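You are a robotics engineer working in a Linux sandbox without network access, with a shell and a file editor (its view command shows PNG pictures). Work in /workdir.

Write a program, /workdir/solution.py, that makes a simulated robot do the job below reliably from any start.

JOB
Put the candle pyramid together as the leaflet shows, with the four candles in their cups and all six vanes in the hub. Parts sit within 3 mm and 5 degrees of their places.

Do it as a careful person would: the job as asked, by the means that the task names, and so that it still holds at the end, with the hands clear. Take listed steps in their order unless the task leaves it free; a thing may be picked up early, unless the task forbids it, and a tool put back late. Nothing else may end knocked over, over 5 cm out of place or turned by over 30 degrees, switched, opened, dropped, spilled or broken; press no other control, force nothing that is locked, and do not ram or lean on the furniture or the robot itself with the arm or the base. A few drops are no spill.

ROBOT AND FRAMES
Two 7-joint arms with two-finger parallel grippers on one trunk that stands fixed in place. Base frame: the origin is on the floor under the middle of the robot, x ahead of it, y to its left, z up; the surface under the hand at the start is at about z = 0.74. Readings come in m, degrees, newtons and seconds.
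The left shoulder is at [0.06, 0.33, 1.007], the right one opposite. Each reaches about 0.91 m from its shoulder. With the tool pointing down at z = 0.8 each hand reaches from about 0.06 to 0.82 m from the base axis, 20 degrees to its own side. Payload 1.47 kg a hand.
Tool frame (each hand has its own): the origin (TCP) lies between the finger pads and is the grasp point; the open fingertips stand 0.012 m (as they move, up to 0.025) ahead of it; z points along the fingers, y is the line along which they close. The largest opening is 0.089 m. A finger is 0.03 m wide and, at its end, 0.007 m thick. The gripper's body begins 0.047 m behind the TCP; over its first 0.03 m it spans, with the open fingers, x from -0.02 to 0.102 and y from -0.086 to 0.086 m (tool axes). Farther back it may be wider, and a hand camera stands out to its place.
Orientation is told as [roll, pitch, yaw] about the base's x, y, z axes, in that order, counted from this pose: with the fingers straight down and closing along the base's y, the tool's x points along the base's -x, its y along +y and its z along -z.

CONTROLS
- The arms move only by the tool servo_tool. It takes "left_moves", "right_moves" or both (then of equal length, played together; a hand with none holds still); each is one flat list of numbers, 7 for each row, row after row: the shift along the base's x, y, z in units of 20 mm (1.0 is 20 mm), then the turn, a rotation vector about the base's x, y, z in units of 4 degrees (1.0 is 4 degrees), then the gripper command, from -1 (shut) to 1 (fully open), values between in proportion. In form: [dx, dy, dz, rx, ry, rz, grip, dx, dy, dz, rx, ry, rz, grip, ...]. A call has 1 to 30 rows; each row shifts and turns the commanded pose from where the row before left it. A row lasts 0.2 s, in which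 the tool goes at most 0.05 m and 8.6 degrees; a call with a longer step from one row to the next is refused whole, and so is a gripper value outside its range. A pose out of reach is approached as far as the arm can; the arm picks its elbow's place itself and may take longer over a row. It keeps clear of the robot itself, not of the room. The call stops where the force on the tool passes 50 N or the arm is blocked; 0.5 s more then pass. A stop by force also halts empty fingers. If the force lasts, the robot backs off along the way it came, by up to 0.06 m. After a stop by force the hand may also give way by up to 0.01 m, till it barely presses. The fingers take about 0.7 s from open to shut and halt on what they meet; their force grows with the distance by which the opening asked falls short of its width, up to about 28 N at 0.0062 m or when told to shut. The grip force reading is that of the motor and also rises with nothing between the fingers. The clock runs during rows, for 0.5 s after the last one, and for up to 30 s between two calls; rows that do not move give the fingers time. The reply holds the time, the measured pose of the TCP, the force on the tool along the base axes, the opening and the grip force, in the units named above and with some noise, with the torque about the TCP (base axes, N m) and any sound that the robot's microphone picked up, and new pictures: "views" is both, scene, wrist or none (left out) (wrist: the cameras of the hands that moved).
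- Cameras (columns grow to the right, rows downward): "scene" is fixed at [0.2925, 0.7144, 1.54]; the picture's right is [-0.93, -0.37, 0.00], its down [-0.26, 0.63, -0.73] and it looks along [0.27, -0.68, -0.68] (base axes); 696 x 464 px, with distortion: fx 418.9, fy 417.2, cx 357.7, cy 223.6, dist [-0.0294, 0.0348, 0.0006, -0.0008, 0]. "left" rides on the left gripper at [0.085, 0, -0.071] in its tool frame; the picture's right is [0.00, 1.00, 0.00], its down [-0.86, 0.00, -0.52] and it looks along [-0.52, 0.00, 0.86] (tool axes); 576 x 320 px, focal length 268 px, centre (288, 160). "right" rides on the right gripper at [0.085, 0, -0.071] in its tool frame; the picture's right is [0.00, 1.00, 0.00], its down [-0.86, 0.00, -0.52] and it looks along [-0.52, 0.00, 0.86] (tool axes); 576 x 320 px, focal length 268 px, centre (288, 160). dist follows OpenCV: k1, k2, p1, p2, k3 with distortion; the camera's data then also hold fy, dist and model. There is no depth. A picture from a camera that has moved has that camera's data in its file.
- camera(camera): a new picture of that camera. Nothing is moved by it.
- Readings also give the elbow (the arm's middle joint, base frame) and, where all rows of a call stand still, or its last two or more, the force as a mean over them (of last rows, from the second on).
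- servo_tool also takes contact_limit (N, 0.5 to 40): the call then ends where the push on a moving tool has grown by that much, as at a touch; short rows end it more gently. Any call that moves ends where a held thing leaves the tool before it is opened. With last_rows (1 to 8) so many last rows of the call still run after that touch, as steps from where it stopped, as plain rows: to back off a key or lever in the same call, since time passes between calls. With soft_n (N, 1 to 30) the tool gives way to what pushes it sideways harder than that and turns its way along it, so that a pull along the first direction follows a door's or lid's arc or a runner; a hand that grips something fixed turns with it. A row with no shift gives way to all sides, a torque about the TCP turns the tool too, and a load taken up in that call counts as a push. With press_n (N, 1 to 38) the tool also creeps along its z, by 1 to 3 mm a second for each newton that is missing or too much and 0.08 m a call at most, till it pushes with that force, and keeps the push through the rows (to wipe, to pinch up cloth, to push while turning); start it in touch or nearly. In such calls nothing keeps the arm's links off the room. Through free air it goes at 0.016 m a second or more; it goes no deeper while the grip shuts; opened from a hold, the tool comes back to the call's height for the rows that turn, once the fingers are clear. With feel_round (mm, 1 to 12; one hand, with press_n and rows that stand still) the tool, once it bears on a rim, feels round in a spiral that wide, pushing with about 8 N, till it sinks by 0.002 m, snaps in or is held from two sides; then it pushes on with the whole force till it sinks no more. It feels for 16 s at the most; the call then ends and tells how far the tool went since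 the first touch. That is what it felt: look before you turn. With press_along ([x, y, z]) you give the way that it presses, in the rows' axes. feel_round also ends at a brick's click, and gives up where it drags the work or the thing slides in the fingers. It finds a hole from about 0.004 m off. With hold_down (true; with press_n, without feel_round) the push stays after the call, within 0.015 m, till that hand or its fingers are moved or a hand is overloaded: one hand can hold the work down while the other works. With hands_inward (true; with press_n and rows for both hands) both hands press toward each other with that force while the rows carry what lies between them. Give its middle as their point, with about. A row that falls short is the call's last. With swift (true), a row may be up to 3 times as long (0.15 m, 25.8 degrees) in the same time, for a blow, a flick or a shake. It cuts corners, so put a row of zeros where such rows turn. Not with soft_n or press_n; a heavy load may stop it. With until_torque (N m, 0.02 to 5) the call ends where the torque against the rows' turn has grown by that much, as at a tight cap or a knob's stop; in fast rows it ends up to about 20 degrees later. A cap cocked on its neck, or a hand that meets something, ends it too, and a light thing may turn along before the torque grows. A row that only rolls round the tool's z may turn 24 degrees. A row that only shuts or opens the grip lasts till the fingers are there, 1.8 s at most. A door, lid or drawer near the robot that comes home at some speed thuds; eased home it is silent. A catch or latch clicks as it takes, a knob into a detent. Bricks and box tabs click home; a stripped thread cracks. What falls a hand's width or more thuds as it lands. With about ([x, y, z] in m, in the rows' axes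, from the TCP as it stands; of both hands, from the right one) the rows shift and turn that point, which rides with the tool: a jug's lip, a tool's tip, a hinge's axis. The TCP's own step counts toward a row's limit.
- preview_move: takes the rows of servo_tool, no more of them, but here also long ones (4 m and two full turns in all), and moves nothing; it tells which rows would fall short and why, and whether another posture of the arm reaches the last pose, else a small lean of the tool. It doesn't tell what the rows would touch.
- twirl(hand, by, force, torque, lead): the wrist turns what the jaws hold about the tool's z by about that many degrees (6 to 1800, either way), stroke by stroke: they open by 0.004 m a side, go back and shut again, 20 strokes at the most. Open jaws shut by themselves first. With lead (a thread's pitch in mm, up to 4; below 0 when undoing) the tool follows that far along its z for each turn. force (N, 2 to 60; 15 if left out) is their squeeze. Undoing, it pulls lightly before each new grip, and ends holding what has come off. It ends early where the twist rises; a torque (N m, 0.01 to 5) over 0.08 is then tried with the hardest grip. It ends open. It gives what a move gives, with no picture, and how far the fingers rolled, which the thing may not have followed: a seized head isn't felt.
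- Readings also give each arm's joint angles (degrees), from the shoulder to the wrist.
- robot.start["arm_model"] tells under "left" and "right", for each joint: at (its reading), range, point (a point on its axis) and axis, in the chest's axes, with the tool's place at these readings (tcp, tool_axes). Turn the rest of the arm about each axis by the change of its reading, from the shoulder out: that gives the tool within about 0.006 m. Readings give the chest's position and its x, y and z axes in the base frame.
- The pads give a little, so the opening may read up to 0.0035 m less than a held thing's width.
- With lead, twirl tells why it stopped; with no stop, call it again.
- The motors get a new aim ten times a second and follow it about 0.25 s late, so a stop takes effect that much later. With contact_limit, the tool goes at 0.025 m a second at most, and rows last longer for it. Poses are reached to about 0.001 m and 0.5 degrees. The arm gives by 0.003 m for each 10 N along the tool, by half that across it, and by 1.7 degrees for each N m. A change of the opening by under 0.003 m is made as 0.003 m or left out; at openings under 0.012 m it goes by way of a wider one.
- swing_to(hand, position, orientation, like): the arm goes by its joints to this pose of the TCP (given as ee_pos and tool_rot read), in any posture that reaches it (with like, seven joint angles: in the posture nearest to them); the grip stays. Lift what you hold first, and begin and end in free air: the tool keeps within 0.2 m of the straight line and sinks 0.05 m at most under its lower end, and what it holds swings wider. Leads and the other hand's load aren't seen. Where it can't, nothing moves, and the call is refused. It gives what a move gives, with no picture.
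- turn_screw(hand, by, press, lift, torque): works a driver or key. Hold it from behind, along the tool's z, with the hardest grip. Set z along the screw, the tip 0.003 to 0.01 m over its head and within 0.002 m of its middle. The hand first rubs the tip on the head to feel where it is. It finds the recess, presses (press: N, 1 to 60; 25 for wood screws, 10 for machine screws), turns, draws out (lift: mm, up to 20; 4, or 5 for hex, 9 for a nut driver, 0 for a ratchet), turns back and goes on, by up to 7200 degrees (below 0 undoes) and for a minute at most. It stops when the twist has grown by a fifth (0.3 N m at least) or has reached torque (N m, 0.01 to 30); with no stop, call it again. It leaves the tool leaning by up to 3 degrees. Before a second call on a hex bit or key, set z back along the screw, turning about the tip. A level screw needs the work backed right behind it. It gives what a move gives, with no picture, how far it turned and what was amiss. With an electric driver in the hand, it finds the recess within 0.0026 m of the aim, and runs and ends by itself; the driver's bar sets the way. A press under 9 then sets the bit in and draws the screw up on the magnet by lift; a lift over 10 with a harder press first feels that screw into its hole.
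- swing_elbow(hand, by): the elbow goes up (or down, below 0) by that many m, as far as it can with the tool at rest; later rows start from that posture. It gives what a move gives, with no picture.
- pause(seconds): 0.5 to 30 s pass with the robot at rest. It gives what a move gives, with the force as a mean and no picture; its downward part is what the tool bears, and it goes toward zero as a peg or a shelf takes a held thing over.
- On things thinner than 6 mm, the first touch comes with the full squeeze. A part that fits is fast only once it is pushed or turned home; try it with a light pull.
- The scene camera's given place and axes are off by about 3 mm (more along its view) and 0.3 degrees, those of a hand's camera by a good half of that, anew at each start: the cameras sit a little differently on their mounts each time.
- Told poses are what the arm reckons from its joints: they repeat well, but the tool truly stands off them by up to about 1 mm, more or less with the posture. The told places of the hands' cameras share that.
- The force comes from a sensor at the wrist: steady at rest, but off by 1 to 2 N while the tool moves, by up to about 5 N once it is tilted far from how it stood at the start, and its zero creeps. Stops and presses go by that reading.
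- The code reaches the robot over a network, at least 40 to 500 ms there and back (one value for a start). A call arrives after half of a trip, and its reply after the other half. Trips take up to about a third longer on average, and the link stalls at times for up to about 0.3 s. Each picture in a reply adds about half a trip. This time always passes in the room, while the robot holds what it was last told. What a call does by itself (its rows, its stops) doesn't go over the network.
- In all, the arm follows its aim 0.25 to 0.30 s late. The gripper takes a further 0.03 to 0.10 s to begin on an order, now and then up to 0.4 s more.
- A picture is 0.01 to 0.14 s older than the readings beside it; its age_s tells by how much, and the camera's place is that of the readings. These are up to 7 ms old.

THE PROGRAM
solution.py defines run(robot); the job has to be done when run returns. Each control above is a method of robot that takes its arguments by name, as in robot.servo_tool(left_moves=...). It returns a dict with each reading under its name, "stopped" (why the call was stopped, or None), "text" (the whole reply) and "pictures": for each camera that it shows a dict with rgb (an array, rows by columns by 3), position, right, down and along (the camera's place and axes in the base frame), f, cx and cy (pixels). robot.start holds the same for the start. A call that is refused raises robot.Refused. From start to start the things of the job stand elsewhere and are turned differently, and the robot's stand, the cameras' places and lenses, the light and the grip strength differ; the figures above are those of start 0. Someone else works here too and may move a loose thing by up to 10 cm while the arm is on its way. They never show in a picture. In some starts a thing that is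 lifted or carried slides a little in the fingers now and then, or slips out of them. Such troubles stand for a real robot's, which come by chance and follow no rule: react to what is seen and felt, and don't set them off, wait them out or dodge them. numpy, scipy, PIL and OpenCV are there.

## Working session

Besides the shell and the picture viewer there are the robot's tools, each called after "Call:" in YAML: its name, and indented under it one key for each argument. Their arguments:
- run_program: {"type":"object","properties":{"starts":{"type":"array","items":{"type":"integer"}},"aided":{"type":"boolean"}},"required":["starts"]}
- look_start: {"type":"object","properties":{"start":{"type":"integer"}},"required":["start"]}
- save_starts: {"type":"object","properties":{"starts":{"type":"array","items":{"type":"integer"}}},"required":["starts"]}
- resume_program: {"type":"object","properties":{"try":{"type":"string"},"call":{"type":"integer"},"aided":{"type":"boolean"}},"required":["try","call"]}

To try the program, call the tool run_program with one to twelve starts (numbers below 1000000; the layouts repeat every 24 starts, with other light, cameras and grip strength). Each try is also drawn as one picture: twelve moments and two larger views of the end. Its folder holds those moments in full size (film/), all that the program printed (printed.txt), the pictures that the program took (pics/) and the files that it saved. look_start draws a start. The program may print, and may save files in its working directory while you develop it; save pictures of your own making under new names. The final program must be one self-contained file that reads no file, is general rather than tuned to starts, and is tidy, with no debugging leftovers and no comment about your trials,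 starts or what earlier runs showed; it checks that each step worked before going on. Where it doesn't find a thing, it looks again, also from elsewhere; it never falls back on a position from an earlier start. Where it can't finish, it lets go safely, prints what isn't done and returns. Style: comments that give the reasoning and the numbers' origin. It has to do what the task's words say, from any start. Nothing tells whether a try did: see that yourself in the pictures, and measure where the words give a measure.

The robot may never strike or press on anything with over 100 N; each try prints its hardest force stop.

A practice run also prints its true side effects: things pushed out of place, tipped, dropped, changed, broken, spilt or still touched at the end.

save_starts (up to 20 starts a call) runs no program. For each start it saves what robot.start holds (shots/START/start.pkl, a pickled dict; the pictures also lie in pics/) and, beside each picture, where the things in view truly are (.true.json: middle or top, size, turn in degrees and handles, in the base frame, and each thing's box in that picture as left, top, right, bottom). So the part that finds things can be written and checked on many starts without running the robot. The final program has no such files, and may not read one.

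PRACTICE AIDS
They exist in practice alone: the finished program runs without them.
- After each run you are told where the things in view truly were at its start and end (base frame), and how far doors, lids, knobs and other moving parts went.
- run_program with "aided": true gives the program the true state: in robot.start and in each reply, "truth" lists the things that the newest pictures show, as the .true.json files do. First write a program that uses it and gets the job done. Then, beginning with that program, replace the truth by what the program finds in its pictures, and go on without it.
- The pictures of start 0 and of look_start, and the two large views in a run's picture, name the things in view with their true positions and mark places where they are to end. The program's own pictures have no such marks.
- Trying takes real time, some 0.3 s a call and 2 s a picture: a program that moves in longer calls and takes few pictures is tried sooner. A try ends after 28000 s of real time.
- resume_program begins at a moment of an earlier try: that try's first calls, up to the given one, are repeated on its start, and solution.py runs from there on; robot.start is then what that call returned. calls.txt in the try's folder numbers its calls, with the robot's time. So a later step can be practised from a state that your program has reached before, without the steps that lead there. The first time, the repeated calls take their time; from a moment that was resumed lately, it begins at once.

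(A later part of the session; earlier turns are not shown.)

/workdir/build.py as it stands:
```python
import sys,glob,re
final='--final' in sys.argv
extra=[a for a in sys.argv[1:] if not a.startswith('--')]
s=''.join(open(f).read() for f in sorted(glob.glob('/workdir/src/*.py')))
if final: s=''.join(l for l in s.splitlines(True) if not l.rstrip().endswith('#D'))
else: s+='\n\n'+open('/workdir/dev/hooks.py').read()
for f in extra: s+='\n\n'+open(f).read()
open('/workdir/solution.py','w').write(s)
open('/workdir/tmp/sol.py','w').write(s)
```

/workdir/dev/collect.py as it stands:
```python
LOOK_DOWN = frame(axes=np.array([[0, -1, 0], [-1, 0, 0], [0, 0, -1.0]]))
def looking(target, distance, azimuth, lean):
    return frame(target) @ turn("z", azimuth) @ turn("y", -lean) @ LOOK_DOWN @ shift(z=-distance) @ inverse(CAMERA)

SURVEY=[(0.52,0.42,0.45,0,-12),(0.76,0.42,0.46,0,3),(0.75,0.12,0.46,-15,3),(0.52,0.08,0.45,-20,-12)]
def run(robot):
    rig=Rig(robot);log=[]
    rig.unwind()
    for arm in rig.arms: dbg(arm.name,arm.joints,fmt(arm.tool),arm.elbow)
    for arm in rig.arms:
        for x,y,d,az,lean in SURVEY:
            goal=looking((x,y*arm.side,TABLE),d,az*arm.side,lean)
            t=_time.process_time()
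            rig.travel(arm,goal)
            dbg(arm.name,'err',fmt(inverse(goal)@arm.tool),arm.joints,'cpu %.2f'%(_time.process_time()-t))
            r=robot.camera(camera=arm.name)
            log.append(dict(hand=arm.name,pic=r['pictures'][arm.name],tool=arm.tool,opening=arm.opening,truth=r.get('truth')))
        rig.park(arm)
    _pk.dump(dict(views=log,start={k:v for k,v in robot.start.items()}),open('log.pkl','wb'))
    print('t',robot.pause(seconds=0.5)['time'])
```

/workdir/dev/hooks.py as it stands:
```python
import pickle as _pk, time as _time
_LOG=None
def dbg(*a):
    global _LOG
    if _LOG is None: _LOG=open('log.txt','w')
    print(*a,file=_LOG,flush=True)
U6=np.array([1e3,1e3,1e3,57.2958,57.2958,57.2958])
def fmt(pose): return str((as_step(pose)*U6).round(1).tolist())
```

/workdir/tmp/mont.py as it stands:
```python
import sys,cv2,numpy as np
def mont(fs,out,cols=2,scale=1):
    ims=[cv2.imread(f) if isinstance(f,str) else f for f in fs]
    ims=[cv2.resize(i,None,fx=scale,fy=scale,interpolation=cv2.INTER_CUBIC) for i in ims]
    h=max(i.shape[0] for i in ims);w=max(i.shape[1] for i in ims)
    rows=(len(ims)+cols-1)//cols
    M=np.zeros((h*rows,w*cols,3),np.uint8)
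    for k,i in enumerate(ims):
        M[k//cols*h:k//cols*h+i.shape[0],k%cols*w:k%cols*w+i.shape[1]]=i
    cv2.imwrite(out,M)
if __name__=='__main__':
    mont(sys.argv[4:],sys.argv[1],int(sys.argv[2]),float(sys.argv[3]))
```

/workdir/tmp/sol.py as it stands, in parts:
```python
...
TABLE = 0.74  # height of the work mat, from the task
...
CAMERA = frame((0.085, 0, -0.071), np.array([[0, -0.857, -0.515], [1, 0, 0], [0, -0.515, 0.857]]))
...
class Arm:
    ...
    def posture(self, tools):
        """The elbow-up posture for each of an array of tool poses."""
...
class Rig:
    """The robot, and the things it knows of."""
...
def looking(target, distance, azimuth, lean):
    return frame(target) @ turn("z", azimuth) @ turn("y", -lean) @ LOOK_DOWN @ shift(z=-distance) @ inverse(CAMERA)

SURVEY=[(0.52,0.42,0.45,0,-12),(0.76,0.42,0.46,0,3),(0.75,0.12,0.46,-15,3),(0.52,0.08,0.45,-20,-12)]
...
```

Call:
run_program:
  starts: [0,1]
  aided: true

```text
start 0: the program ran to its end; ended at 46 s after 23 calls; force stops 0; side effects: none; picture: runs/009_start0/film.png
truly, at the start (base frame, m): pyramid base middle [0.532, -0.1, 0.764], turned -97.0 degrees; turntable middle [0.677, -0.291, 0.854], turned -89.0 degrees; wooden fir tree middle [0.518, -0.291, 0.777], turned 148.0 degrees; pillar middle [0.725, -0.403, 0.825], turned -65.0 degrees; pillar middle [0.746, -0.448, 0.825], turned -65.0 degrees; bridge bar middle [0.418, 0.136, 0.747], turned 54.0 degrees; candle middle [0.517, -0.399, 0.781], turned -89.0 degrees; candle middle [0.563, -0.398, 0.781], turned -89.0 degrees; candle middle [0.518, -0.445, 0.781], turned -89.0 degrees; candle middle [0.564, -0.444, 0.781], turned -89.0 degrees; vane hub middle [0.567, 0.102, 0.765], turned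 -98.0 degrees; vane middle [0.676, 0.446, 0.753], turned -10.0 degrees; vane middle [0.561, 0.2, 0.753], turned -171.0 degrees; vane middle [0.723, 0.221, 0.763], turned 0.0 degrees; vane middle [0.723, 0.169, 0.763], turned 0.0 degrees; vane middle [0.488, 0.361, 0.753], turned -148.0 degrees
truly, at the end (base frame, m): pyramid base middle [0.532, -0.1, 0.764], turned -97.0 degrees; turntable middle [0.677, -0.291, 0.854], turned -89.0 degrees; wooden fir tree middle [0.518, -0.291, 0.777], turned 148.0 degrees; pillar middle [0.725, -0.403, 0.825], turned -65.0 degrees; pillar middle [0.746, -0.448, 0.825], turned -65.0 degrees; bridge bar middle [0.418, 0.136, 0.747], turned 54.0 degrees; candle middle [0.517, -0.399, 0.781], turned -89.0 degrees; candle middle [0.563, -0.398, 0.781], turned -89.0 degrees; candle middle [0.518, -0.445, 0.781], turned -89.0 degrees; candle middle [0.564, -0.444, 0.781], turned -89.0 degrees; vane hub middle [0.567, 0.102, 0.765], turned -98.0 degrees; vane middle [0.676, 0.446, 0.753], turned -10.0 degrees; vane middle [0.561, 0.2, 0.753], turned -171.0 degrees; vane middle [0.723, 0.221, 0.763], turned 0.0 degrees; vane middle [0.723, 0.169, 0.763], turned 0.0 degrees; vane middle [0.488, 0.361, 0.753], turned -148.0 degrees
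t 46.3

start 1: the program ran to its end; ended at 39 s after 23 calls; force stops 0; side effects: none; picture: runs/009_start1/film.png
truly, at the start (base frame, m): pyramid base middle [0.547, -0.118, 0.764], turned -88.0 degrees; turntable middle [0.82, -0.184, 0.848], turned 140.0 degrees; wooden fir tree middle [0.315, -0.231, 0.777], turned -101.0 degrees; pillar middle [0.731, -0.456, 0.825], turned -87.0 degrees; pillar middle [0.733, -0.506, 0.825], turned -87.0 degrees; bridge bar middle [0.354, 0.234, 0.747], turned -50.0 degrees; candle middle [0.497, -0.4, 0.781], turned -97.0 degrees; candle middle [0.542, -0.405, 0.781], turned -97.0 degrees; candle middle [0.491, -0.446, 0.781], turned -97.0 degrees; candle middle [0.537, -0.451, 0.781], turned -97.0 degrees; vane hub middle [0.587, 0.126, 0.765], turned -96.0 degrees; vane middle [0.723, 0.325, 0.763], turned 0.0 degrees; vane middle [0.518, 0.234, 0.753], turned -6.0 degrees; vane middle [0.723, 0.221, 0.763], turned 0.0 degrees; vane middle [0.415, 0.059, 0.754], turned -158.0 degrees; vane middle [0.723, 0.117, 0.763], turned 0.0 degrees
truly, at the end (base frame, m): pyramid base middle [0.547, -0.118, 0.764], turned -88.0 degrees; turntable middle [0.82, -0.184, 0.848], turned 140.0 degrees; wooden fir tree middle [0.315, -0.231, 0.777], turned -101.0 degrees; pillar middle [0.731, -0.456, 0.825], turned -87.0 degrees; pillar middle [0.733, -0.506, 0.825], turned -87.0 degrees; bridge bar middle [0.354, 0.234, 0.747], turned -50.0 degrees; candle middle [0.497, -0.4, 0.781], turned -97.0 degrees; candle middle [0.491, -0.446, 0.781], turned -97.0 degrees; candle middle [0.537, -0.451, 0.781], turned -97.0 degrees; vane hub middle [0.587, 0.126, 0.765], turned -96.0 degrees; vane middle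 [0.723, 0.325, 0.763], turned 0.0 degrees; vane middle [0.518, 0.234, 0.753], turned -6.0 degrees; vane middle [0.723, 0.221, 0.763], turned 0.0 degrees; vane middle [0.415, 0.059, 0.754], turned -158.0 degrees; vane middle [0.723, 0.117, 0.763], turned 0.0 degrees; vane middle [0.723, 0.065, 0.763], turned 0.0 degrees
t 38.8
```

```bash
cd /workdir && cat runs/009_start0/log.txt runs/009_start1/log.txt; ls runs/009_start0/pics | head -20; python3 tmp/mont.py tmp/m1.png 2 1 $(ls runs/009_start1/pics/*.png | grep -v 000_)
```

```text
right [-36.7, -28.9, -1.3, 116.0, -0.6, 92.6, 2.3] [309.8, -529.6, 1137.0, -169.0, 61.8, -0.3] [-0.017  -0.2741  1.289 ]
left [-38.0, -28.8, -0.6, 116.0, -0.2, 92.6, 1.3] [309.0, 530.2, 1136.8, 169.2, 61.4, 0.3] [-0.0151  0.2721  1.2891]
right err [0.6, 0.0, 0.1, -0.2, -0.4, -0.1] [-22.4, -9.5, 9.9, 113.6, 6.4, 57.7, -15.0] cpu 0.02
right err [0.1, -0.1, -0.1, -0.0, -0.0, -0.1] [-19.5, 10.0, 11.2, 97.9, 4.9, 38.8, -12.0] cpu 0.01
right err [-0.3, 0.4, -0.1, 0.1, 0.1, -0.2] [0.0, 13.2, 19.4, 94.6, -9.0, 39.0, 7.7] cpu 0.02
right err [-0.7, 0.3, -0.2, 0.2, -0.0, 0.3] [4.9, 0.8, 24.2, 102.9, -3.6, 57.7, 10.7] cpu 0.02
left err [0.5, -0.6, -0.1, 0.1, -0.2, -0.3] [-22.1, -9.6, 9.5, 113.7, 6.5, 57.5, -14.8] cpu 0.02
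left err [-0.3, 0.1, 0.3, -0.1, -0.2, -0.1] [-19.3, 10.1, 11.0, 97.8, 5.2, 39.0, -12.1] cpu 0.01
left err [-0.3, 0.1, 0.2, 0.1, 0.1, -0.1] [0.5, 13.2, 19.0, 94.5, -9.3, 39.1, 8.2] cpu 0.02
left err [-0.4, 0.0, -0.1, -0.1, 0.1, 0.1] [5.2, 0.8, 23.9, 102.9, -3.7, 57.5, 10.4] cpu 0.01
right [-38.3, -28.6, -0.2, 115.8, -0.1, 92.7, 1.4] [310.4, -529.9, 1136.6, 169.1, -61.4, 0.1] [-0.0139 -0.2719  1.289 ]
left [-37.4, -28.7, -0.8, 115.8, -0.5, 92.8, 1.8] [309.7, 529.8, 1136.8, -169.1, -61.4, 0.1] [-0.016   0.2729  1.2891]
right err [0.1, 0.1, -0.9, 0.1, -0.2, 0.1] [-22.3, -9.8, 9.6, 113.8, 6.8, 57.6, -15.1] cpu 0.02
right err [0.1, -0.1, 0.1, -0.0, 0.2, 0.0] [-19.4, 9.9, 11.2, 98.2, 5.0, 38.3, -11.9] cpu 0.01
right err [-0.5, 0.1, 0.0, -0.2, -0.2, -0.0] [0.4, 13.4, 19.2, 94.1, -9.6, 39.7, 8.4] cpu 0.02
right err [-0.2, 0.2, 0.1, 0.3, 0.3, -0.2] [4.9, 0.6, 24.1, 103.1, -3.5, 57.2, 10.2] cpu 0.01
left err [0.1, 0.1, -0.2, -0.1, -0.0, -0.0] [-21.4, -9.8, 8.8, 114.0, 6.7, 57.4, -15.2] cpu 0.01
left err [-0.9, 0.1, -0.5, 0.1, -0.0, 0.1] [-18.6, 9.8, 10.3, 98.2, 5.0, 38.6, -12.0] cpu 0.01
left err [-0.1, -0.4, 0.1, 0.3, -0.1, -0.2] [1.1, 13.3, 18.4, 94.2, -9.4, 39.6, 8.4] cpu 0.02
left err [0.1, 0.0, 0.2, -0.4, -0.0, 0.2] [5.7, 0.9, 23.4, 102.8, -3.4, 57.6, 10.1] cpu 0.01
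000_left.json
000_left.png
000_right.json
000_right.png
000_scene.json
000_scene.png
008_right.json
008_right.png
010_right.json
010_right.png
013_right.json
013_right.png
015_right.json
015_right.png
019_left.json
019_left.png
022_left.json
022_left.png
024_left.json
024_left.png
```

View /workdir/tmp/m1.png

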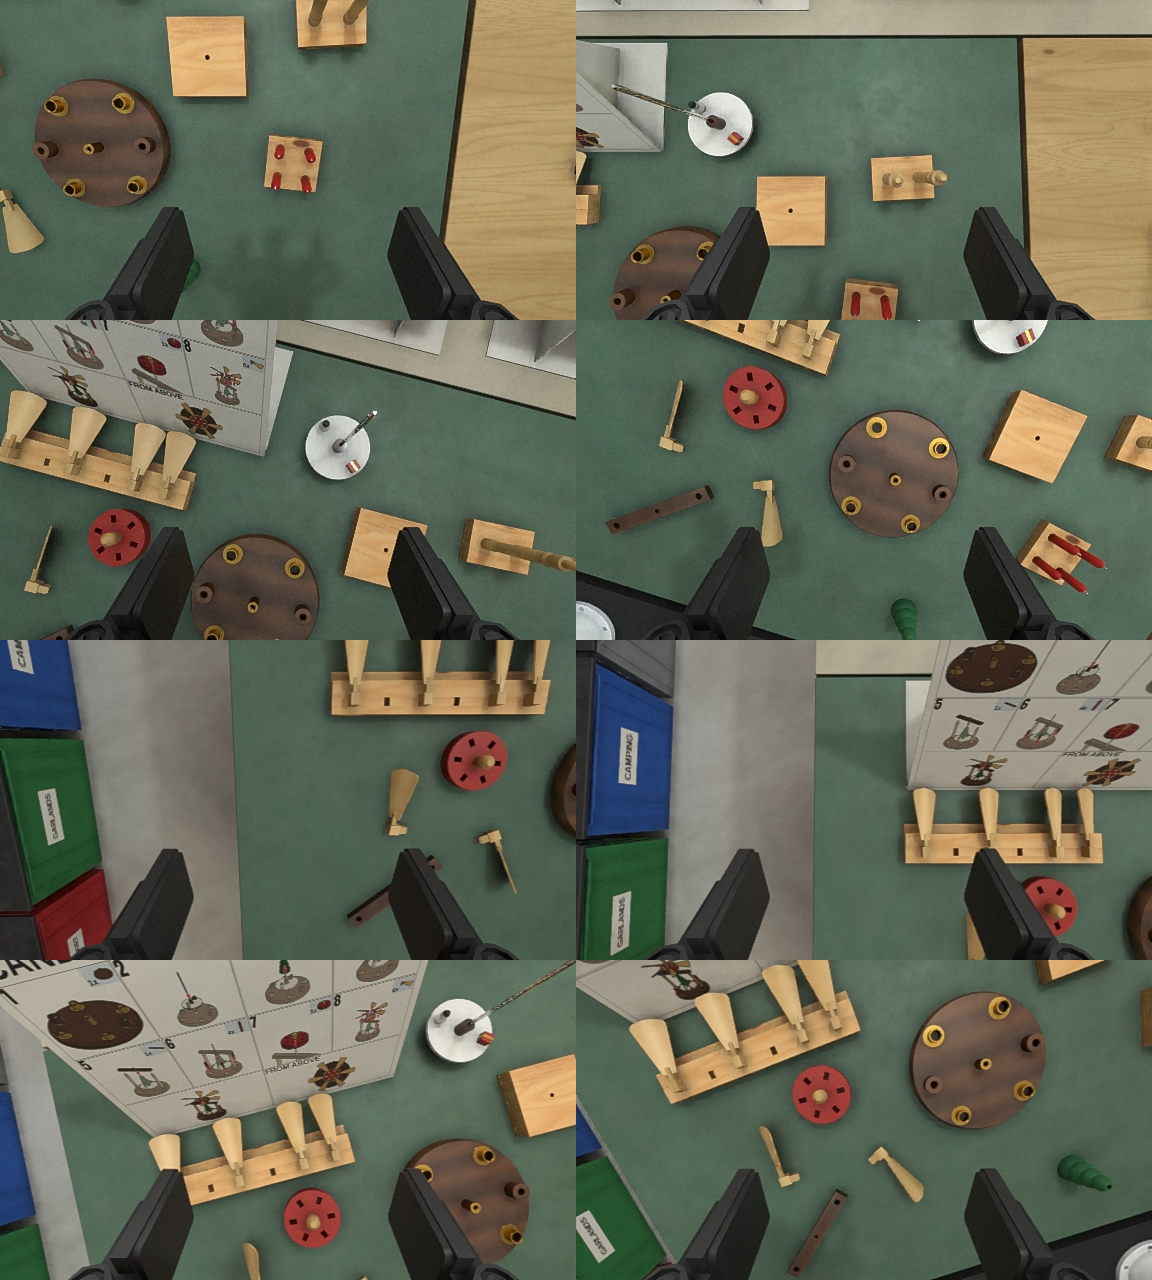

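```bash
cd /workdir && sed -i 's/^SURVEY=.*/SURVEY=[(0.36,0.42,0.45,0,-18),(0.56,0.44,0.45,0,-10),(0.76,0.42,0.46,0,3),(0.75,0.14,0.46,-15,3),(0.55,0.08,0.45,-20,-12),(0.37,0.12,0.45,-15,-20)]/' dev/collect.py && python3 build.py dev/collect.py && cd tmp && python3 - <<'EOF'
from sol import *
import pickle
st=pickle.load(open('../shots/0/start.pkl','rb'))
class R: start=st
rig=Rig(R)
for arm in rig.arms[:1]:
    for x,y,d,az,lean in SURVEY:
        g=looking((x,y*arm.side,TABLE),d,az*arm.side,lean)
        p=arm.posture(g[None]);print(g[:3,3].round(3),(g@CAMERA)[:3,3].round(3),p.strain.round(2),p.roll.round())
EOF
```

```text
[ 0.432 -0.42   1.08 ] [ 0.499 -0.42   1.168] [0.] [-17.]
[ 0.584 -0.44   1.086] [ 0.638 -0.44   1.183] [0.] [-16.]
[ 0.705 -0.42   1.093] [ 0.736 -0.42   1.199] [0.] [-14.]
[ 0.697 -0.154  1.093] [ 0.727 -0.146  1.199] [0.] [1.]
[ 0.584 -0.068  1.085] [ 0.638 -0.048  1.18 ] [0.] [8.]
[ 0.451 -0.098  1.077] [ 0.519 -0.08   1.163] [0.] [18.]
```

Call:
run_program:
  starts: [0,1,2,3,4,5,6,7,8,9,10,11]
  aided: true

```text
start 0: the program ran to its end; ended at 56 s after 31 calls; force stops 0; side effects: none; picture: runs/010_start0/film.png
truly, at the start (base frame, m): pyramid base middle [0.532, -0.1, 0.764], turned -97.0 degrees; turntable middle [0.677, -0.291, 0.854], turned -89.0 degrees; wooden fir tree middle [0.518, -0.291, 0.777], turned 148.0 degrees; pillar middle [0.725, -0.403, 0.825], turned -65.0 degrees; pillar middle [0.746, -0.448, 0.825], turned -65.0 degrees; bridge bar middle [0.418, 0.136, 0.747], turned 54.0 degrees; candle middle [0.517, -0.399, 0.781], turned -89.0 degrees; candle middle [0.563, -0.398, 0.781], turned -89.0 degrees; candle middle [0.518, -0.445, 0.781], turned -89.0 degrees; candle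 middle [0.564, -0.444, 0.781], turned -89.0 degrees; vane hub middle [0.567, 0.102, 0.765], turned -98.0 degrees; vane middle [0.676, 0.446, 0.753], turned -10.0 degrees; vane middle [0.561, 0.2, 0.753], turned -171.0 degrees; vane middle [0.723, 0.221, 0.763], turned 0.0 degrees; vane middle [0.723, 0.169, 0.763], turned 0.0 degrees; vane middle [0.488, 0.361, 0.753], turned -148.0 degrees
truly, at the end (base frame, m): pyramid base middle [0.532, -0.1, 0.764], turned -97.0 degrees; turntable middle [0.677, -0.291, 0.854], turned -89.0 degrees; wooden fir tree middle [0.518, -0.291, 0.777], turned 148.0 degrees; pillar middle [0.725, -0.403, 0.825], turned -65.0 degrees; pillar middle [0.746, -0.448, 0.825], turned -65.0 degrees; bridge bar middle [0.418, 0.136, 0.747], turned 54.0 degrees; candle middle [0.517, -0.399, 0.781], turned -89.0 degrees; candle middle [0.563, -0.398, 0.781], turned -89.0 degrees; candle middle [0.518, -0.445, 0.781], turned -89.0 degrees; candle middle [0.564, -0.444, 0.781], turned -89.0 degrees; vane hub middle [0.567, 0.102, 0.765], turned -98.0 degrees; vane middle [0.676, 0.446, 0.753], turned -10.0 degrees; vane middle [0.561, 0.2, 0.753], turned -171.0 degrees; vane middle [0.723, 0.221, 0.763], turned 0.0 degrees; vane middle [0.723, 0.169, 0.763], turned 0.0 degrees; vane middle [0.488, 0.361, 0.753], turned -148.0 degrees
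t 56.1

start 1: the program ran to its end; ended at 46 s after 31 calls; force stops 0; side effects: none; picture: runs/010_start1/film.png
truly, at the start (base frame, m): pyramid base middle [0.547, -0.118, 0.764], turned -88.0 degrees; turntable middle [0.82, -0.184, 0.848], turned 140.0 degrees; wooden fir tree middle [0.315, -0.231, 0.777], turned -101.0 degrees; pillar middle [0.731, -0.456, 0.825], turned -87.0 degrees; pillar middle [0.733, -0.506, 0.825], turned -87.0 degrees; bridge bar middle [0.354, 0.234, 0.747], turned -50.0 degrees; candle middle [0.497, -0.4, 0.781], turned -97.0 degrees; candle middle [0.542, -0.405, 0.781], turned -97.0 degrees; candle middle [0.491, -0.446, 0.781], turned -97.0 degrees; candle middle [0.537, -0.451, 0.781], turned -97.0 degrees; vane hub middle [0.587, 0.126, 0.765], turned -96.0 degrees; vane middle [0.723, 0.325, 0.763], turned 0.0 degrees; vane middle [0.518, 0.234, 0.753], turned -6.0 degrees; vane middle [0.723, 0.221, 0.763], turned 0.0 degrees; vane middle [0.415, 0.059, 0.754], turned -158.0 degrees; vane middle [0.723, 0.117, 0.763], turned 0.0 degrees
truly, at the end (base frame, m): pyramid base middle [0.547, -0.118, 0.764], turned -88.0 degrees; turntable middle [0.82, -0.184, 0.848], turned 140.0 degrees; wooden fir tree middle [0.315, -0.231, 0.777], turned -101.0 degrees; pillar middle [0.731, -0.456, 0.825], turned -87.0 degrees; pillar middle [0.733, -0.506, 0.825], turned -87.0 degrees; bridge bar middle [0.354, 0.234, 0.747], turned -50.0 degrees; candle middle [0.497, -0.4, 0.781], turned -97.0 degrees; candle middle [0.491, -0.446, 0.781], turned -97.0 degrees; candle middle [0.537, -0.451, 0.781], turned -97.0 degrees; vane hub middle [0.587, 0.126, 0.765], turned -96.0 degrees; vane middle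 [0.723, 0.325, 0.763], turned 0.0 degrees; vane middle [0.518, 0.234, 0.753], turned -6.0 degrees; vane middle [0.723, 0.221, 0.763], turned 0.0 degrees; vane middle [0.415, 0.059, 0.754], turned -158.0 degrees; vane middle [0.723, 0.117, 0.763], turned 0.0 degrees; vane middle [0.723, 0.065, 0.763], turned 0.0 degrees
t 46.2

start 2: the program ran to its end; ended at 50 s after 31 calls; force stops 0; side effects: none; picture: runs/010_start2/film.png
truly, at the start (base frame, m): pyramid base middle [0.579, -0.061, 0.764], turned -83.0 degrees; turntable middle [0.829, -0.186, 0.848], turned 117.0 degrees; wooden fir tree middle [0.814, -0.367, 0.777], turned -143.0 degrees; pillar middle [0.678, -0.394, 0.825], turned -77.0 degrees; pillar middle [0.69, -0.443, 0.825], turned -77.0 degrees; bridge bar middle [0.423, 0.233, 0.747], turned -1.0 degrees; candle middle [0.438, -0.3, 0.781], turned -123.0 degrees; candle middle [0.477, -0.325, 0.781], turned -123.0 degrees; candle middle [0.413, -0.338, 0.781], turned -123.0 degrees; candle middle [0.451, -0.363, 0.781], turned -123.0 degrees; vane hub middle [0.496, 0.142, 0.765], turned -93.0 degrees; vane middle [0.838, 0.486, 0.753], turned 2.0 degrees; vane middle [0.709, 0.346, 0.763], turned 0.0 degrees; vane middle [0.709, 0.294, 0.763], turned 0.0 degrees; vane middle [0.709, 0.242, 0.763], turned 0.0 degrees; vane middle [0.394, 0.323, 0.753], turned 130.0 degrees
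truly, at the end (base frame, m): pyramid base middle [0.579, -0.061, 0.764], turned -83.0 degrees; turntable middle [0.829, -0.186, 0.848], turned 117.0 degrees; wooden fir tree middle [0.814, -0.367, 0.777], turned -143.0 degrees; bridge bar middle [0.423, 0.233, 0.747], turned -1.0 degrees; candle middle [0.438, -0.3, 0.781], turned -123.0 degrees; candle middle [0.477, -0.325, 0.781], turned -123.0 degrees; candle middle [0.413, -0.338, 0.781], turned -123.0 degrees; candle middle [0.451, -0.363, 0.781], turned -123.0 degrees; vane hub middle [0.496, 0.142, 0.765], turned -93.0 degrees; vane middle [0.838, 0.486, 0.753], turned 2.0 degrees; vane middle [0.709, 0.346, 0.763], turned 0.0 degrees; vane middle [0.709, 0.294, 0.763], turned 0.0 degrees; vane middle [0.709, 0.242, 0.763], turned 0.0 degrees; vane middle [0.394, 0.323, 0.753], turned 130.0 degrees; vane middle [0.709, 0.138, 0.763], turned 0.0 degrees; candle block middle [0.445, -0.331, 0.75], turned -123.0 degrees
t 49.7

start 3: the program ran to its end; ended at 57 s after 31 calls; force stops 0; side effects: none; picture: runs/010_start3/film.png
truly, at the start (base frame, m): pyramid base middle [0.448, -0.117, 0.764], turned 41.0 degrees; turntable middle [0.84, -0.173, 0.848], turned -115.0 degrees; wooden fir tree middle [0.482, -0.476, 0.777], turned 76.0 degrees; pillar middle [0.695, -0.382, 0.825], turned -111.0 degrees; pillar middle [0.677, -0.429, 0.825], turned -111.0 degrees; bridge bar middle [0.46, 0.18, 0.747], turned -75.0 degrees; candle middle [0.54, -0.34, 0.781], turned -100.0 degrees; candle middle [0.585, -0.347, 0.781], turned -100.0 degrees; candle middle [0.532, -0.385, 0.781], turned -100.0 degrees; candle middle [0.577, -0.393, 0.781], turned -100.0 degrees; vane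 hub middle [0.571, 0.207, 0.765], turned -74.0 degrees; vane middle [0.669, 0.409, 0.753], turned 22.0 degrees; vane middle [0.718, 0.317, 0.763], turned -2.0 degrees; vane middle [0.717, 0.265, 0.763], turned -2.0 degrees; vane middle [0.715, 0.213, 0.763], turned -2.0 degrees; vane middle [0.437, 0.344, 0.753], turned 180.0 degrees
truly, at the end (base frame, m): pyramid base middle [0.448, -0.117, 0.764], turned 41.0 degrees; turntable middle [0.84, -0.173, 0.848], turned -115.0 degrees; wooden fir tree middle [0.482, -0.476, 0.777], turned 76.0 degrees; pillar middle [0.695, -0.382, 0.825], turned -111.0 degrees; pillar middle [0.677, -0.429, 0.825], turned -111.0 degrees; bridge bar middle [0.46, 0.18, 0.747], turned -75.0 degrees; candle middle [0.54, -0.34, 0.781], turned -100.0 degrees; candle middle [0.585, -0.347, 0.781], turned -100.0 degrees; candle middle [0.532, -0.385, 0.781], turned -100.0 degrees; candle middle [0.577, -0.393, 0.781], turned -100.0 degrees; vane hub middle [0.571, 0.207, 0.765], turned -74.0 degrees; vane middle [0.669, 0.409, 0.753], turned 22.0 degrees; vane middle [0.718, 0.317, 0.763], turned -2.0 degrees; vane middle [0.437, 0.344, 0.753], turned 180.0 degrees
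t 56.9

start 4: the program ran to its end; ended at 59 s after 31 calls; force stops 0; side effects: none; picture: runs/010_start4/film.png
truly, at the start (base frame, m): pyramid base middle [0.417, -0.061, 0.764], turned 11.0 degrees; turntable middle [0.803, -0.25, 0.838], turned -5.0 degrees; wooden fir tree middle [0.537, -0.401, 0.777], turned 175.0 degrees; pillar middle [0.693, -0.402, 0.825], turned -117.0 degrees; pillar middle [0.671, -0.446, 0.825], turned -117.0 degrees; bridge bar middle [0.412, 0.208, 0.747], turned -84.0 degrees; candle middle [0.4, -0.351, 0.781], turned -52.0 degrees; candle middle [0.436, -0.323, 0.781], turned -52.0 degrees; candle middle [0.428, -0.387, 0.781], turned -52.0 degrees; candle middle [0.465, -0.359, 0.781], turned -52.0 degrees; vane hub middle [0.508, 0.163, 0.765], turned -110.0 degrees; vane middle [0.723, 0.375, 0.763], turned 0.0 degrees; vane middle [0.688, 0.473, 0.753], turned -23.0 degrees; vane middle [0.504, 0.302, 0.753], turned 52.0 degrees; vane middle [0.723, 0.219, 0.763], turned 0.0 degrees; vane middle [0.723, 0.167, 0.763], turned 0.0 degrees
truly, at the end (base frame, m): pyramid base middle [0.417, -0.061, 0.764], turned 11.0 degrees; turntable middle [0.803, -0.25, 0.838], turned -5.0 degrees; wooden fir tree middle [0.537, -0.401, 0.777], turned 175.0 degrees; pillar middle [0.693, -0.402, 0.825], turned -117.0 degrees; pillar middle [0.671, -0.446, 0.825], turned -117.0 degrees; bridge bar middle [0.412, 0.208, 0.747], turned -84.0 degrees; candle middle [0.4, -0.351, 0.781], turned -52.0 degrees; candle middle [0.436, -0.323, 0.781], turned -52.0 degrees; candle middle [0.428, -0.387, 0.781], turned -52.0 degrees; candle middle [0.465, -0.359, 0.781], turned -52.0 degrees; vane hub middle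 [0.508, 0.163, 0.765], turned -110.0 degrees; vane middle [0.723, 0.375, 0.763], turned 0.0 degrees; vane middle [0.688, 0.473, 0.753], turned -23.0 degrees; vane middle [0.504, 0.302, 0.753], turned 52.0 degrees; vane middle [0.723, 0.219, 0.763], turned 0.0 degrees; vane middle [0.723, 0.167, 0.763], turned 0.0 degrees
t 59.1

start 5: the program ran to its end; ended at 57 s after 31 calls; force stops 0; side effects: none; picture: runs/010_start5/film.png
truly, at the start (base frame, m): pyramid base middle [0.665, 0.038, 0.764], turned -87.0 degrees; turntable middle [0.548, -0.376, 0.848], turned 176.0 degrees; wooden fir tree middle [0.443, 0.048, 0.777], turned -111.0 degrees; pillar middle [0.814, -0.282, 0.825], turned -93.0 degrees; pillar middle [0.811, -0.332, 0.825], turned -93.0 degrees; bridge bar middle [0.535, 0.3, 0.747], turned -87.0 degrees; candle middle [0.543, -0.225, 0.781], turned -69.0 degrees; candle middle [0.586, -0.208, 0.781], turned -69.0 degrees; candle middle [0.56, -0.267, 0.781], turned -69.0 degrees; candle middle [0.603, -0.251, 0.781], turned -69.0 degrees; vane hub middle [0.62, 0.243, 0.765], turned -90.0 degrees; vane middle [0.725, 0.583, 0.753], turned -168.0 degrees; vane middle [0.527, 0.456, 0.753], turned 152.0 degrees; vane middle [0.762, 0.383, 0.763], turned 4.0 degrees; vane middle [0.765, 0.331, 0.763], turned 4.0 degrees; vane middle [0.769, 0.279, 0.763], turned 4.0 degrees
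truly, at the end (base frame, m): pyramid base middle [0.665, 0.038, 0.764], turned -87.0 degrees; turntable middle [0.548, -0.376, 0.848], turned 176.0 degrees; wooden fir tree middle [0.443, 0.048, 0.777], turned -111.0 degrees; pillar middle [0.814, -0.282, 0.825], turned -93.0 degrees; pillar middle [0.811, -0.332, 0.825], turned -93.0 degrees; bridge bar middle [0.535, 0.3, 0.747], turned -87.0 degrees; candle middle [0.543, -0.225, 0.781], turned -69.0 degrees; candle middle [0.586, -0.208, 0.781], turned -69.0 degrees; candle middle [0.56, -0.267, 0.781], turned -69.0 degrees; candle middle [0.603, -0.251, 0.781], turned -69.0 degrees; vane hub middle [0.62, 0.243, 0.765], turned -90.0 degrees; vane middle [0.725, 0.583, 0.753], turned -168.0 degrees; vane middle [0.527, 0.456, 0.753], turned 152.0 degrees; vane middle [0.762, 0.383, 0.763], turned 4.0 degrees; vane middle [0.765, 0.331, 0.763], turned 4.0 degrees; vane middle [0.769, 0.279, 0.763], turned 4.0 degrees
t 57.1

start 6: the program ran to its end; ended at 47 s after 31 calls; force stops 0; side effects: none; picture: runs/010_start6/film.png
truly, at the start (base frame, m): pyramid base middle [0.658, -0.006, 0.764], turned -83.0 degrees; turntable middle [0.742, -0.212, 0.854], turned -84.0 degrees; wooden fir tree middle [0.504, -0.198, 0.777], turned 73.0 degrees; pillar middle [0.797, -0.344, 0.825], turned -125.0 degrees; pillar middle [0.768, -0.385, 0.825], turned -125.0 degrees; bridge bar middle [0.42, 0.144, 0.747], turned 50.0 degrees; candle middle [0.472, -0.278, 0.781], turned -111.0 degrees; candle middle [0.514, -0.295, 0.781], turned -111.0 degrees; candle middle [0.455, -0.321, 0.781], turned -111.0 degrees; candle middle [0.498, -0.338, 0.781], turned -111.0 degrees; vane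 hub middle [0.612, 0.28, 0.765], turned -58.0 degrees; vane middle [0.541, 0.426, 0.754], turned -87.0 degrees; vane middle [0.773, 0.373, 0.763], turned 0.0 degrees; vane middle [0.756, 0.532, 0.753], turned 99.0 degrees; vane middle [0.773, 0.269, 0.763], turned 0.0 degrees; vane middle [0.773, 0.217, 0.763], turned 0.0 degrees
truly, at the end (base frame, m): pyramid base middle [0.658, -0.006, 0.764], turned -83.0 degrees; turntable middle [0.742, -0.212, 0.854], turned -84.0 degrees; wooden fir tree middle [0.504, -0.198, 0.777], turned 73.0 degrees; pillar middle [0.797, -0.344, 0.825], turned -125.0 degrees; pillar middle [0.768, -0.385, 0.825], turned -125.0 degrees; bridge bar middle [0.42, 0.144, 0.747], turned 50.0 degrees; candle middle [0.472, -0.278, 0.781], turned -111.0 degrees; candle middle [0.514, -0.295, 0.781], turned -111.0 degrees; candle middle [0.455, -0.321, 0.781], turned -111.0 degrees; candle middle [0.498, -0.338, 0.781], turned -111.0 degrees; vane hub middle [0.612, 0.28, 0.765], turned -58.0 degrees; vane middle [0.541, 0.426, 0.754], turned -87.0 degrees; vane middle [0.773, 0.373, 0.763], turned 0.0 degrees; vane middle [0.756, 0.532, 0.753], turned 99.0 degrees; vane middle [0.773, 0.269, 0.763], turned 0.0 degrees; vane middle [0.773, 0.217, 0.763], turned 0.0 degrees
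t 46.7

start 7: the program ran to its end; ended at 52 s after 31 calls; force stops 0; side effects: none; picture: runs/010_start7/film.png
truly, at the start (base frame, m): pyramid base middle [0.559, -0.1, 0.764], turned -86.0 degrees; turntable middle [0.74, -0.311, 0.854], turned -111.0 degrees; wooden fir tree middle [0.368, -0.131, 0.777], turned -21.0 degrees; pillar middle [0.703, -0.461, 0.825], turned -122.0 degrees; pillar middle [0.676, -0.503, 0.825], turned -122.0 degrees; bridge bar middle [0.396, 0.16, 0.747], turned 39.0 degrees; candle middle [0.468, -0.351, 0.781], turned -57.0 degrees; candle middle [0.507, -0.327, 0.781], turned -57.0 degrees; candle middle [0.493, -0.39, 0.781], turned -57.0 degrees; candle middle [0.532, -0.365, 0.781], turned -57.0 degrees; vane hub middle [0.583, 0.166, 0.765], turned -12.0 degrees; vane middle [0.723, 0.325, 0.763], turned 0.0 degrees; vane middle [0.758, 0.439, 0.753], turned 7.0 degrees; vane middle [0.723, 0.221, 0.763], turned 0.0 degrees; vane middle [0.723, 0.169, 0.763], turned 0.0 degrees; vane middle [0.471, 0.29, 0.753], turned 145.0 degrees
truly, at the end (base frame, m): pyramid base middle [0.559, -0.1, 0.764], turned -86.0 degrees; turntable middle [0.74, -0.311, 0.854], turned -111.0 degrees; wooden fir tree middle [0.368, -0.131, 0.777], turned -21.0 degrees; pillar middle [0.703, -0.461, 0.825], turned -122.0 degrees; pillar middle [0.676, -0.503, 0.825], turned -122.0 degrees; bridge bar middle [0.396, 0.16, 0.747], turned 39.0 degrees; candle middle [0.468, -0.351, 0.781], turned -57.0 degrees; candle middle [0.507, -0.327, 0.781], turned -57.0 degrees; candle middle [0.493, -0.39, 0.781], turned -57.0 degrees; candle middle [0.532, -0.365, 0.781], turned -57.0 degrees; vane hub middle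 [0.583, 0.166, 0.765], turned -12.0 degrees; vane middle [0.723, 0.325, 0.763], turned 0.0 degrees; vane middle [0.758, 0.439, 0.753], turned 7.0 degrees; vane middle [0.723, 0.221, 0.763], turned 0.0 degrees; vane middle [0.723, 0.169, 0.763], turned 0.0 degrees; vane middle [0.471, 0.29, 0.753], turned 145.0 degrees
t 52.1

start 8: the program ran to its end; ended at 55 s after 31 calls; force stops 0; side effects: none; picture: runs/010_start8/film.png
truly, at the start (base frame, m): pyramid base middle [0.655, -0.048, 0.764], turned -85.0 degrees; turntable middle [0.906, -0.214, 0.848], turned 31.0 degrees; wooden fir tree middle [0.521, -0.252, 0.777], turned -177.0 degrees; pillar middle [0.708, -0.407, 0.825], turned -67.0 degrees; pillar middle [0.727, -0.453, 0.825], turned -67.0 degrees; bridge bar middle [0.38, 0.132, 0.747], turned 90.0 degrees; candle middle [0.517, -0.326, 0.781], turned -93.0 degrees; candle middle [0.563, -0.328, 0.781], turned -93.0 degrees; candle middle [0.515, -0.371, 0.781], turned -93.0 degrees; candle middle [0.561, -0.374, 0.781], turned -93.0 degrees; vane hub middle [0.615, 0.166, 0.765], turned -101.0 degrees; vane middle [0.789, 0.407, 0.753], turned -101.0 degrees; vane middle [0.622, 0.358, 0.753], turned -40.0 degrees; vane middle [0.773, 0.271, 0.763], turned 0.0 degrees; vane middle [0.773, 0.219, 0.763], turned 0.0 degrees; vane middle [0.773, 0.167, 0.763], turned 0.0 degrees
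truly, at the end (base frame, m): pyramid base middle [0.655, -0.048, 0.764], turned -85.0 degrees; turntable middle [0.906, -0.214, 0.848], turned 31.0 degrees; wooden fir tree middle [0.521, -0.252, 0.777], turned -177.0 degrees; pillar middle [0.708, -0.407, 0.825], turned -67.0 degrees; pillar middle [0.727, -0.453, 0.825], turned -67.0 degrees; bridge bar middle [0.38, 0.132, 0.747], turned 90.0 degrees; candle middle [0.517, -0.326, 0.781], turned -93.0 degrees; candle middle [0.563, -0.328, 0.781], turned -93.0 degrees; candle middle [0.515, -0.371, 0.781], turned -93.0 degrees; candle middle [0.561, -0.374, 0.781], turned -93.0 degrees; vane hub middle [0.615, 0.166, 0.765], turned -101.0 degrees; vane middle [0.789, 0.407, 0.753], turned -101.0 degrees; vane middle [0.622, 0.358, 0.753], turned -40.0 degrees; vane middle [0.773, 0.271, 0.763], turned 0.0 degrees; vane middle [0.773, 0.219, 0.763], turned 0.0 degrees; vane middle [0.773, 0.167, 0.763], turned 0.0 degrees
t 54.5

start 9: the program ran to its end; ended at 57 s after 31 calls; force stops 0; side effects: none; picture: runs/010_start9/film.png
truly, at the start (base frame, m): pyramid base middle [0.654, -0.008, 0.764], turned -98.0 degrees; turntable middle [0.715, -0.214, 0.854], turned -92.0 degrees; wooden fir tree middle [0.577, -0.396, 0.777], turned -104.0 degrees; pillar middle [0.86, -0.277, 0.825], turned -80.0 degrees; pillar middle [0.869, -0.326, 0.825], turned -80.0 degrees; bridge bar middle [0.498, 0.318, 0.747], turned -177.0 degrees; candle middle [0.434, -0.189, 0.781], turned -62.0 degrees; candle middle [0.475, -0.168, 0.781], turned -62.0 degrees; candle middle [0.455, -0.23, 0.781], turned -62.0 degrees; candle middle [0.496, -0.209, 0.781], turned -62.0 degrees; vane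 hub middle [0.517, 0.192, 0.765], turned 123.0 degrees; vane middle [0.773, 0.425, 0.763], turned 0.0 degrees; vane middle [0.625, 0.498, 0.753], turned 170.0 degrees; vane middle [0.583, 0.381, 0.753], turned -177.0 degrees; vane middle [0.773, 0.269, 0.763], turned 0.0 degrees; vane middle [0.773, 0.217, 0.763], turned 0.0 degrees
truly, at the end (base frame, m): pyramid base middle [0.654, -0.008, 0.764], turned -98.0 degrees; turntable middle [0.715, -0.214, 0.854], turned -92.0 degrees; wooden fir tree middle [0.577, -0.396, 0.777], turned -104.0 degrees; pillar middle [0.86, -0.277, 0.825], turned -80.0 degrees; pillar middle [0.869, -0.326, 0.825], turned -80.0 degrees; bridge bar middle [0.498, 0.318, 0.747], turned -177.0 degrees; candle middle [0.434, -0.189, 0.781], turned -62.0 degrees; candle middle [0.475, -0.168, 0.781], turned -62.0 degrees; candle middle [0.455, -0.23, 0.781], turned -62.0 degrees; candle middle [0.496, -0.209, 0.781], turned -62.0 degrees; vane hub middle [0.517, 0.192, 0.765], turned 123.0 degrees; vane middle [0.773, 0.425, 0.763], turned 0.0 degrees; vane middle [0.625, 0.498, 0.753], turned 170.0 degrees; vane middle [0.583, 0.381, 0.753], turned -177.0 degrees; vane middle [0.773, 0.269, 0.763], turned 0.0 degrees; vane middle [0.868, -0.089, 0.753], turned -116.0 degrees
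t 56.8

start 10: the program ran to its end; ended at 60 s after 31 calls; force stops 0; side effects: none; picture: runs/010_start10/film.png
truly, at the start (base frame, m): pyramid base middle [0.627, -0.099, 0.764], turned -87.0 degrees; turntable middle [0.89, -0.262, 0.848], turned -73.0 degrees; wooden fir tree middle [0.394, -0.446, 0.777], turned -119.0 degrees; pillar middle [0.721, -0.47, 0.825], turned -111.0 degrees; pillar middle [0.703, -0.517, 0.825], turned -111.0 degrees; bridge bar middle [0.498, 0.125, 0.747], turned -86.0 degrees; candle middle [0.508, -0.335, 0.781], turned -97.0 degrees; candle middle [0.553, -0.341, 0.781], turned -97.0 degrees; candle middle [0.502, -0.381, 0.781], turned -97.0 degrees; candle middle [0.547, -0.387, 0.781], turned -97.0 degrees; vane hub middle [0.392, 0.037, 0.765], turned -104.0 degrees; vane middle [0.765, 0.325, 0.763], turned 1.0 degrees; vane middle [0.765, 0.273, 0.763], turned 1.0 degrees; vane middle [0.778, 0.439, 0.753], turned 56.0 degrees; vane middle [0.767, 0.169, 0.763], turned 1.0 degrees; vane middle [0.545, 0.316, 0.753], turned 71.0 degrees
truly, at the end (base frame, m): pyramid base middle [0.627, -0.099, 0.764], turned -87.0 degrees; turntable middle [0.89, -0.262, 0.848], turned -73.0 degrees; wooden fir tree middle [0.394, -0.446, 0.777], turned -119.0 degrees; pillar middle [0.721, -0.47, 0.825], turned -111.0 degrees; pillar middle [0.703, -0.517, 0.825], turned -111.0 degrees; bridge bar middle [0.498, 0.125, 0.747], turned -86.0 degrees; candle middle [0.508, -0.335, 0.781], turned -97.0 degrees; candle middle [0.553, -0.341, 0.781], turned -97.0 degrees; candle middle [0.502, -0.381, 0.781], turned -97.0 degrees; candle middle [0.547, -0.387, 0.781], turned -97.0 degrees; vane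 hub middle [0.392, 0.037, 0.765], turned -104.0 degrees; vane middle [0.765, 0.325, 0.763], turned 1.0 degrees; vane middle [0.765, 0.273, 0.763], turned 1.0 degrees; vane middle [0.778, 0.439, 0.753], turned 56.0 degrees; vane middle [0.767, 0.169, 0.763], turned 1.0 degrees; vane middle [0.545, 0.316, 0.753], turned 71.0 degrees
t 59.9

start 11: the program ran to its end; ended at 47 s after 31 calls; force stops 0; side effects: none; picture: runs/010_start11/film.png
truly, at the start (base frame, m): pyramid base middle [0.544, 0.008, 0.764], turned -90.0 degrees; turntable middle [0.698, -0.216, 0.854], turned -106.0 degrees; wooden fir tree middle [0.445, -0.163, 0.777], turned -43.0 degrees; pillar middle [0.776, -0.337, 0.825], turned -111.0 degrees; pillar middle [0.758, -0.384, 0.825], turned -111.0 degrees; bridge bar middle [0.441, 0.31, 0.747], turned 76.0 degrees; candle middle [0.539, -0.329, 0.781], turned -87.0 degrees; candle middle [0.585, -0.326, 0.781], turned -87.0 degrees; candle middle [0.542, -0.375, 0.781], turned -87.0 degrees; candle middle [0.588, -0.372, 0.781], turned -87.0 degrees; vane hub middle [0.584, 0.344, 0.765], turned 1.0 degrees; vane middle [0.688, 0.511, 0.753], turned -45.0 degrees; vane middle [0.723, 0.373, 0.763], turned 0.0 degrees; vane middle [0.723, 0.321, 0.763], turned 0.0 degrees; vane middle [0.723, 0.269, 0.763], turned 0.0 degrees; vane middle [0.723, 0.217, 0.763], turned 0.0 degrees
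truly, at the end (base frame, m): pyramid base middle [0.544, 0.008, 0.764], turned -90.0 degrees; turntable middle [0.698, -0.216, 0.854], turned -106.0 degrees; wooden fir tree middle [0.445, -0.163, 0.777], turned -43.0 degrees; pillar middle [0.776, -0.337, 0.825], turned -111.0 degrees; pillar middle [0.758, -0.384, 0.825], turned -111.0 degrees; bridge bar middle [0.441, 0.31, 0.747], turned 76.0 degrees; candle middle [0.539, -0.329, 0.781], turned -87.0 degrees; candle middle [0.585, -0.326, 0.781], turned -87.0 degrees; candle middle [0.542, -0.375, 0.781], turned -87.0 degrees; vane hub middle [0.584, 0.344, 0.765], turned 1.0 degrees; vane middle [0.688, 0.511, 0.753], turned -45.0 degrees; vane middle [0.723, 0.373, 0.763], turned 0.0 degrees; vane middle [0.723, 0.321, 0.763], turned 0.0 degrees; vane middle [0.723, 0.269, 0.763], turned 0.0 degrees; vane middle [0.723, 0.217, 0.763], turned 0.0 degrees; vane middle [0.546, 0.199, 0.753], turned 131.0 degrees
t 46.6
```

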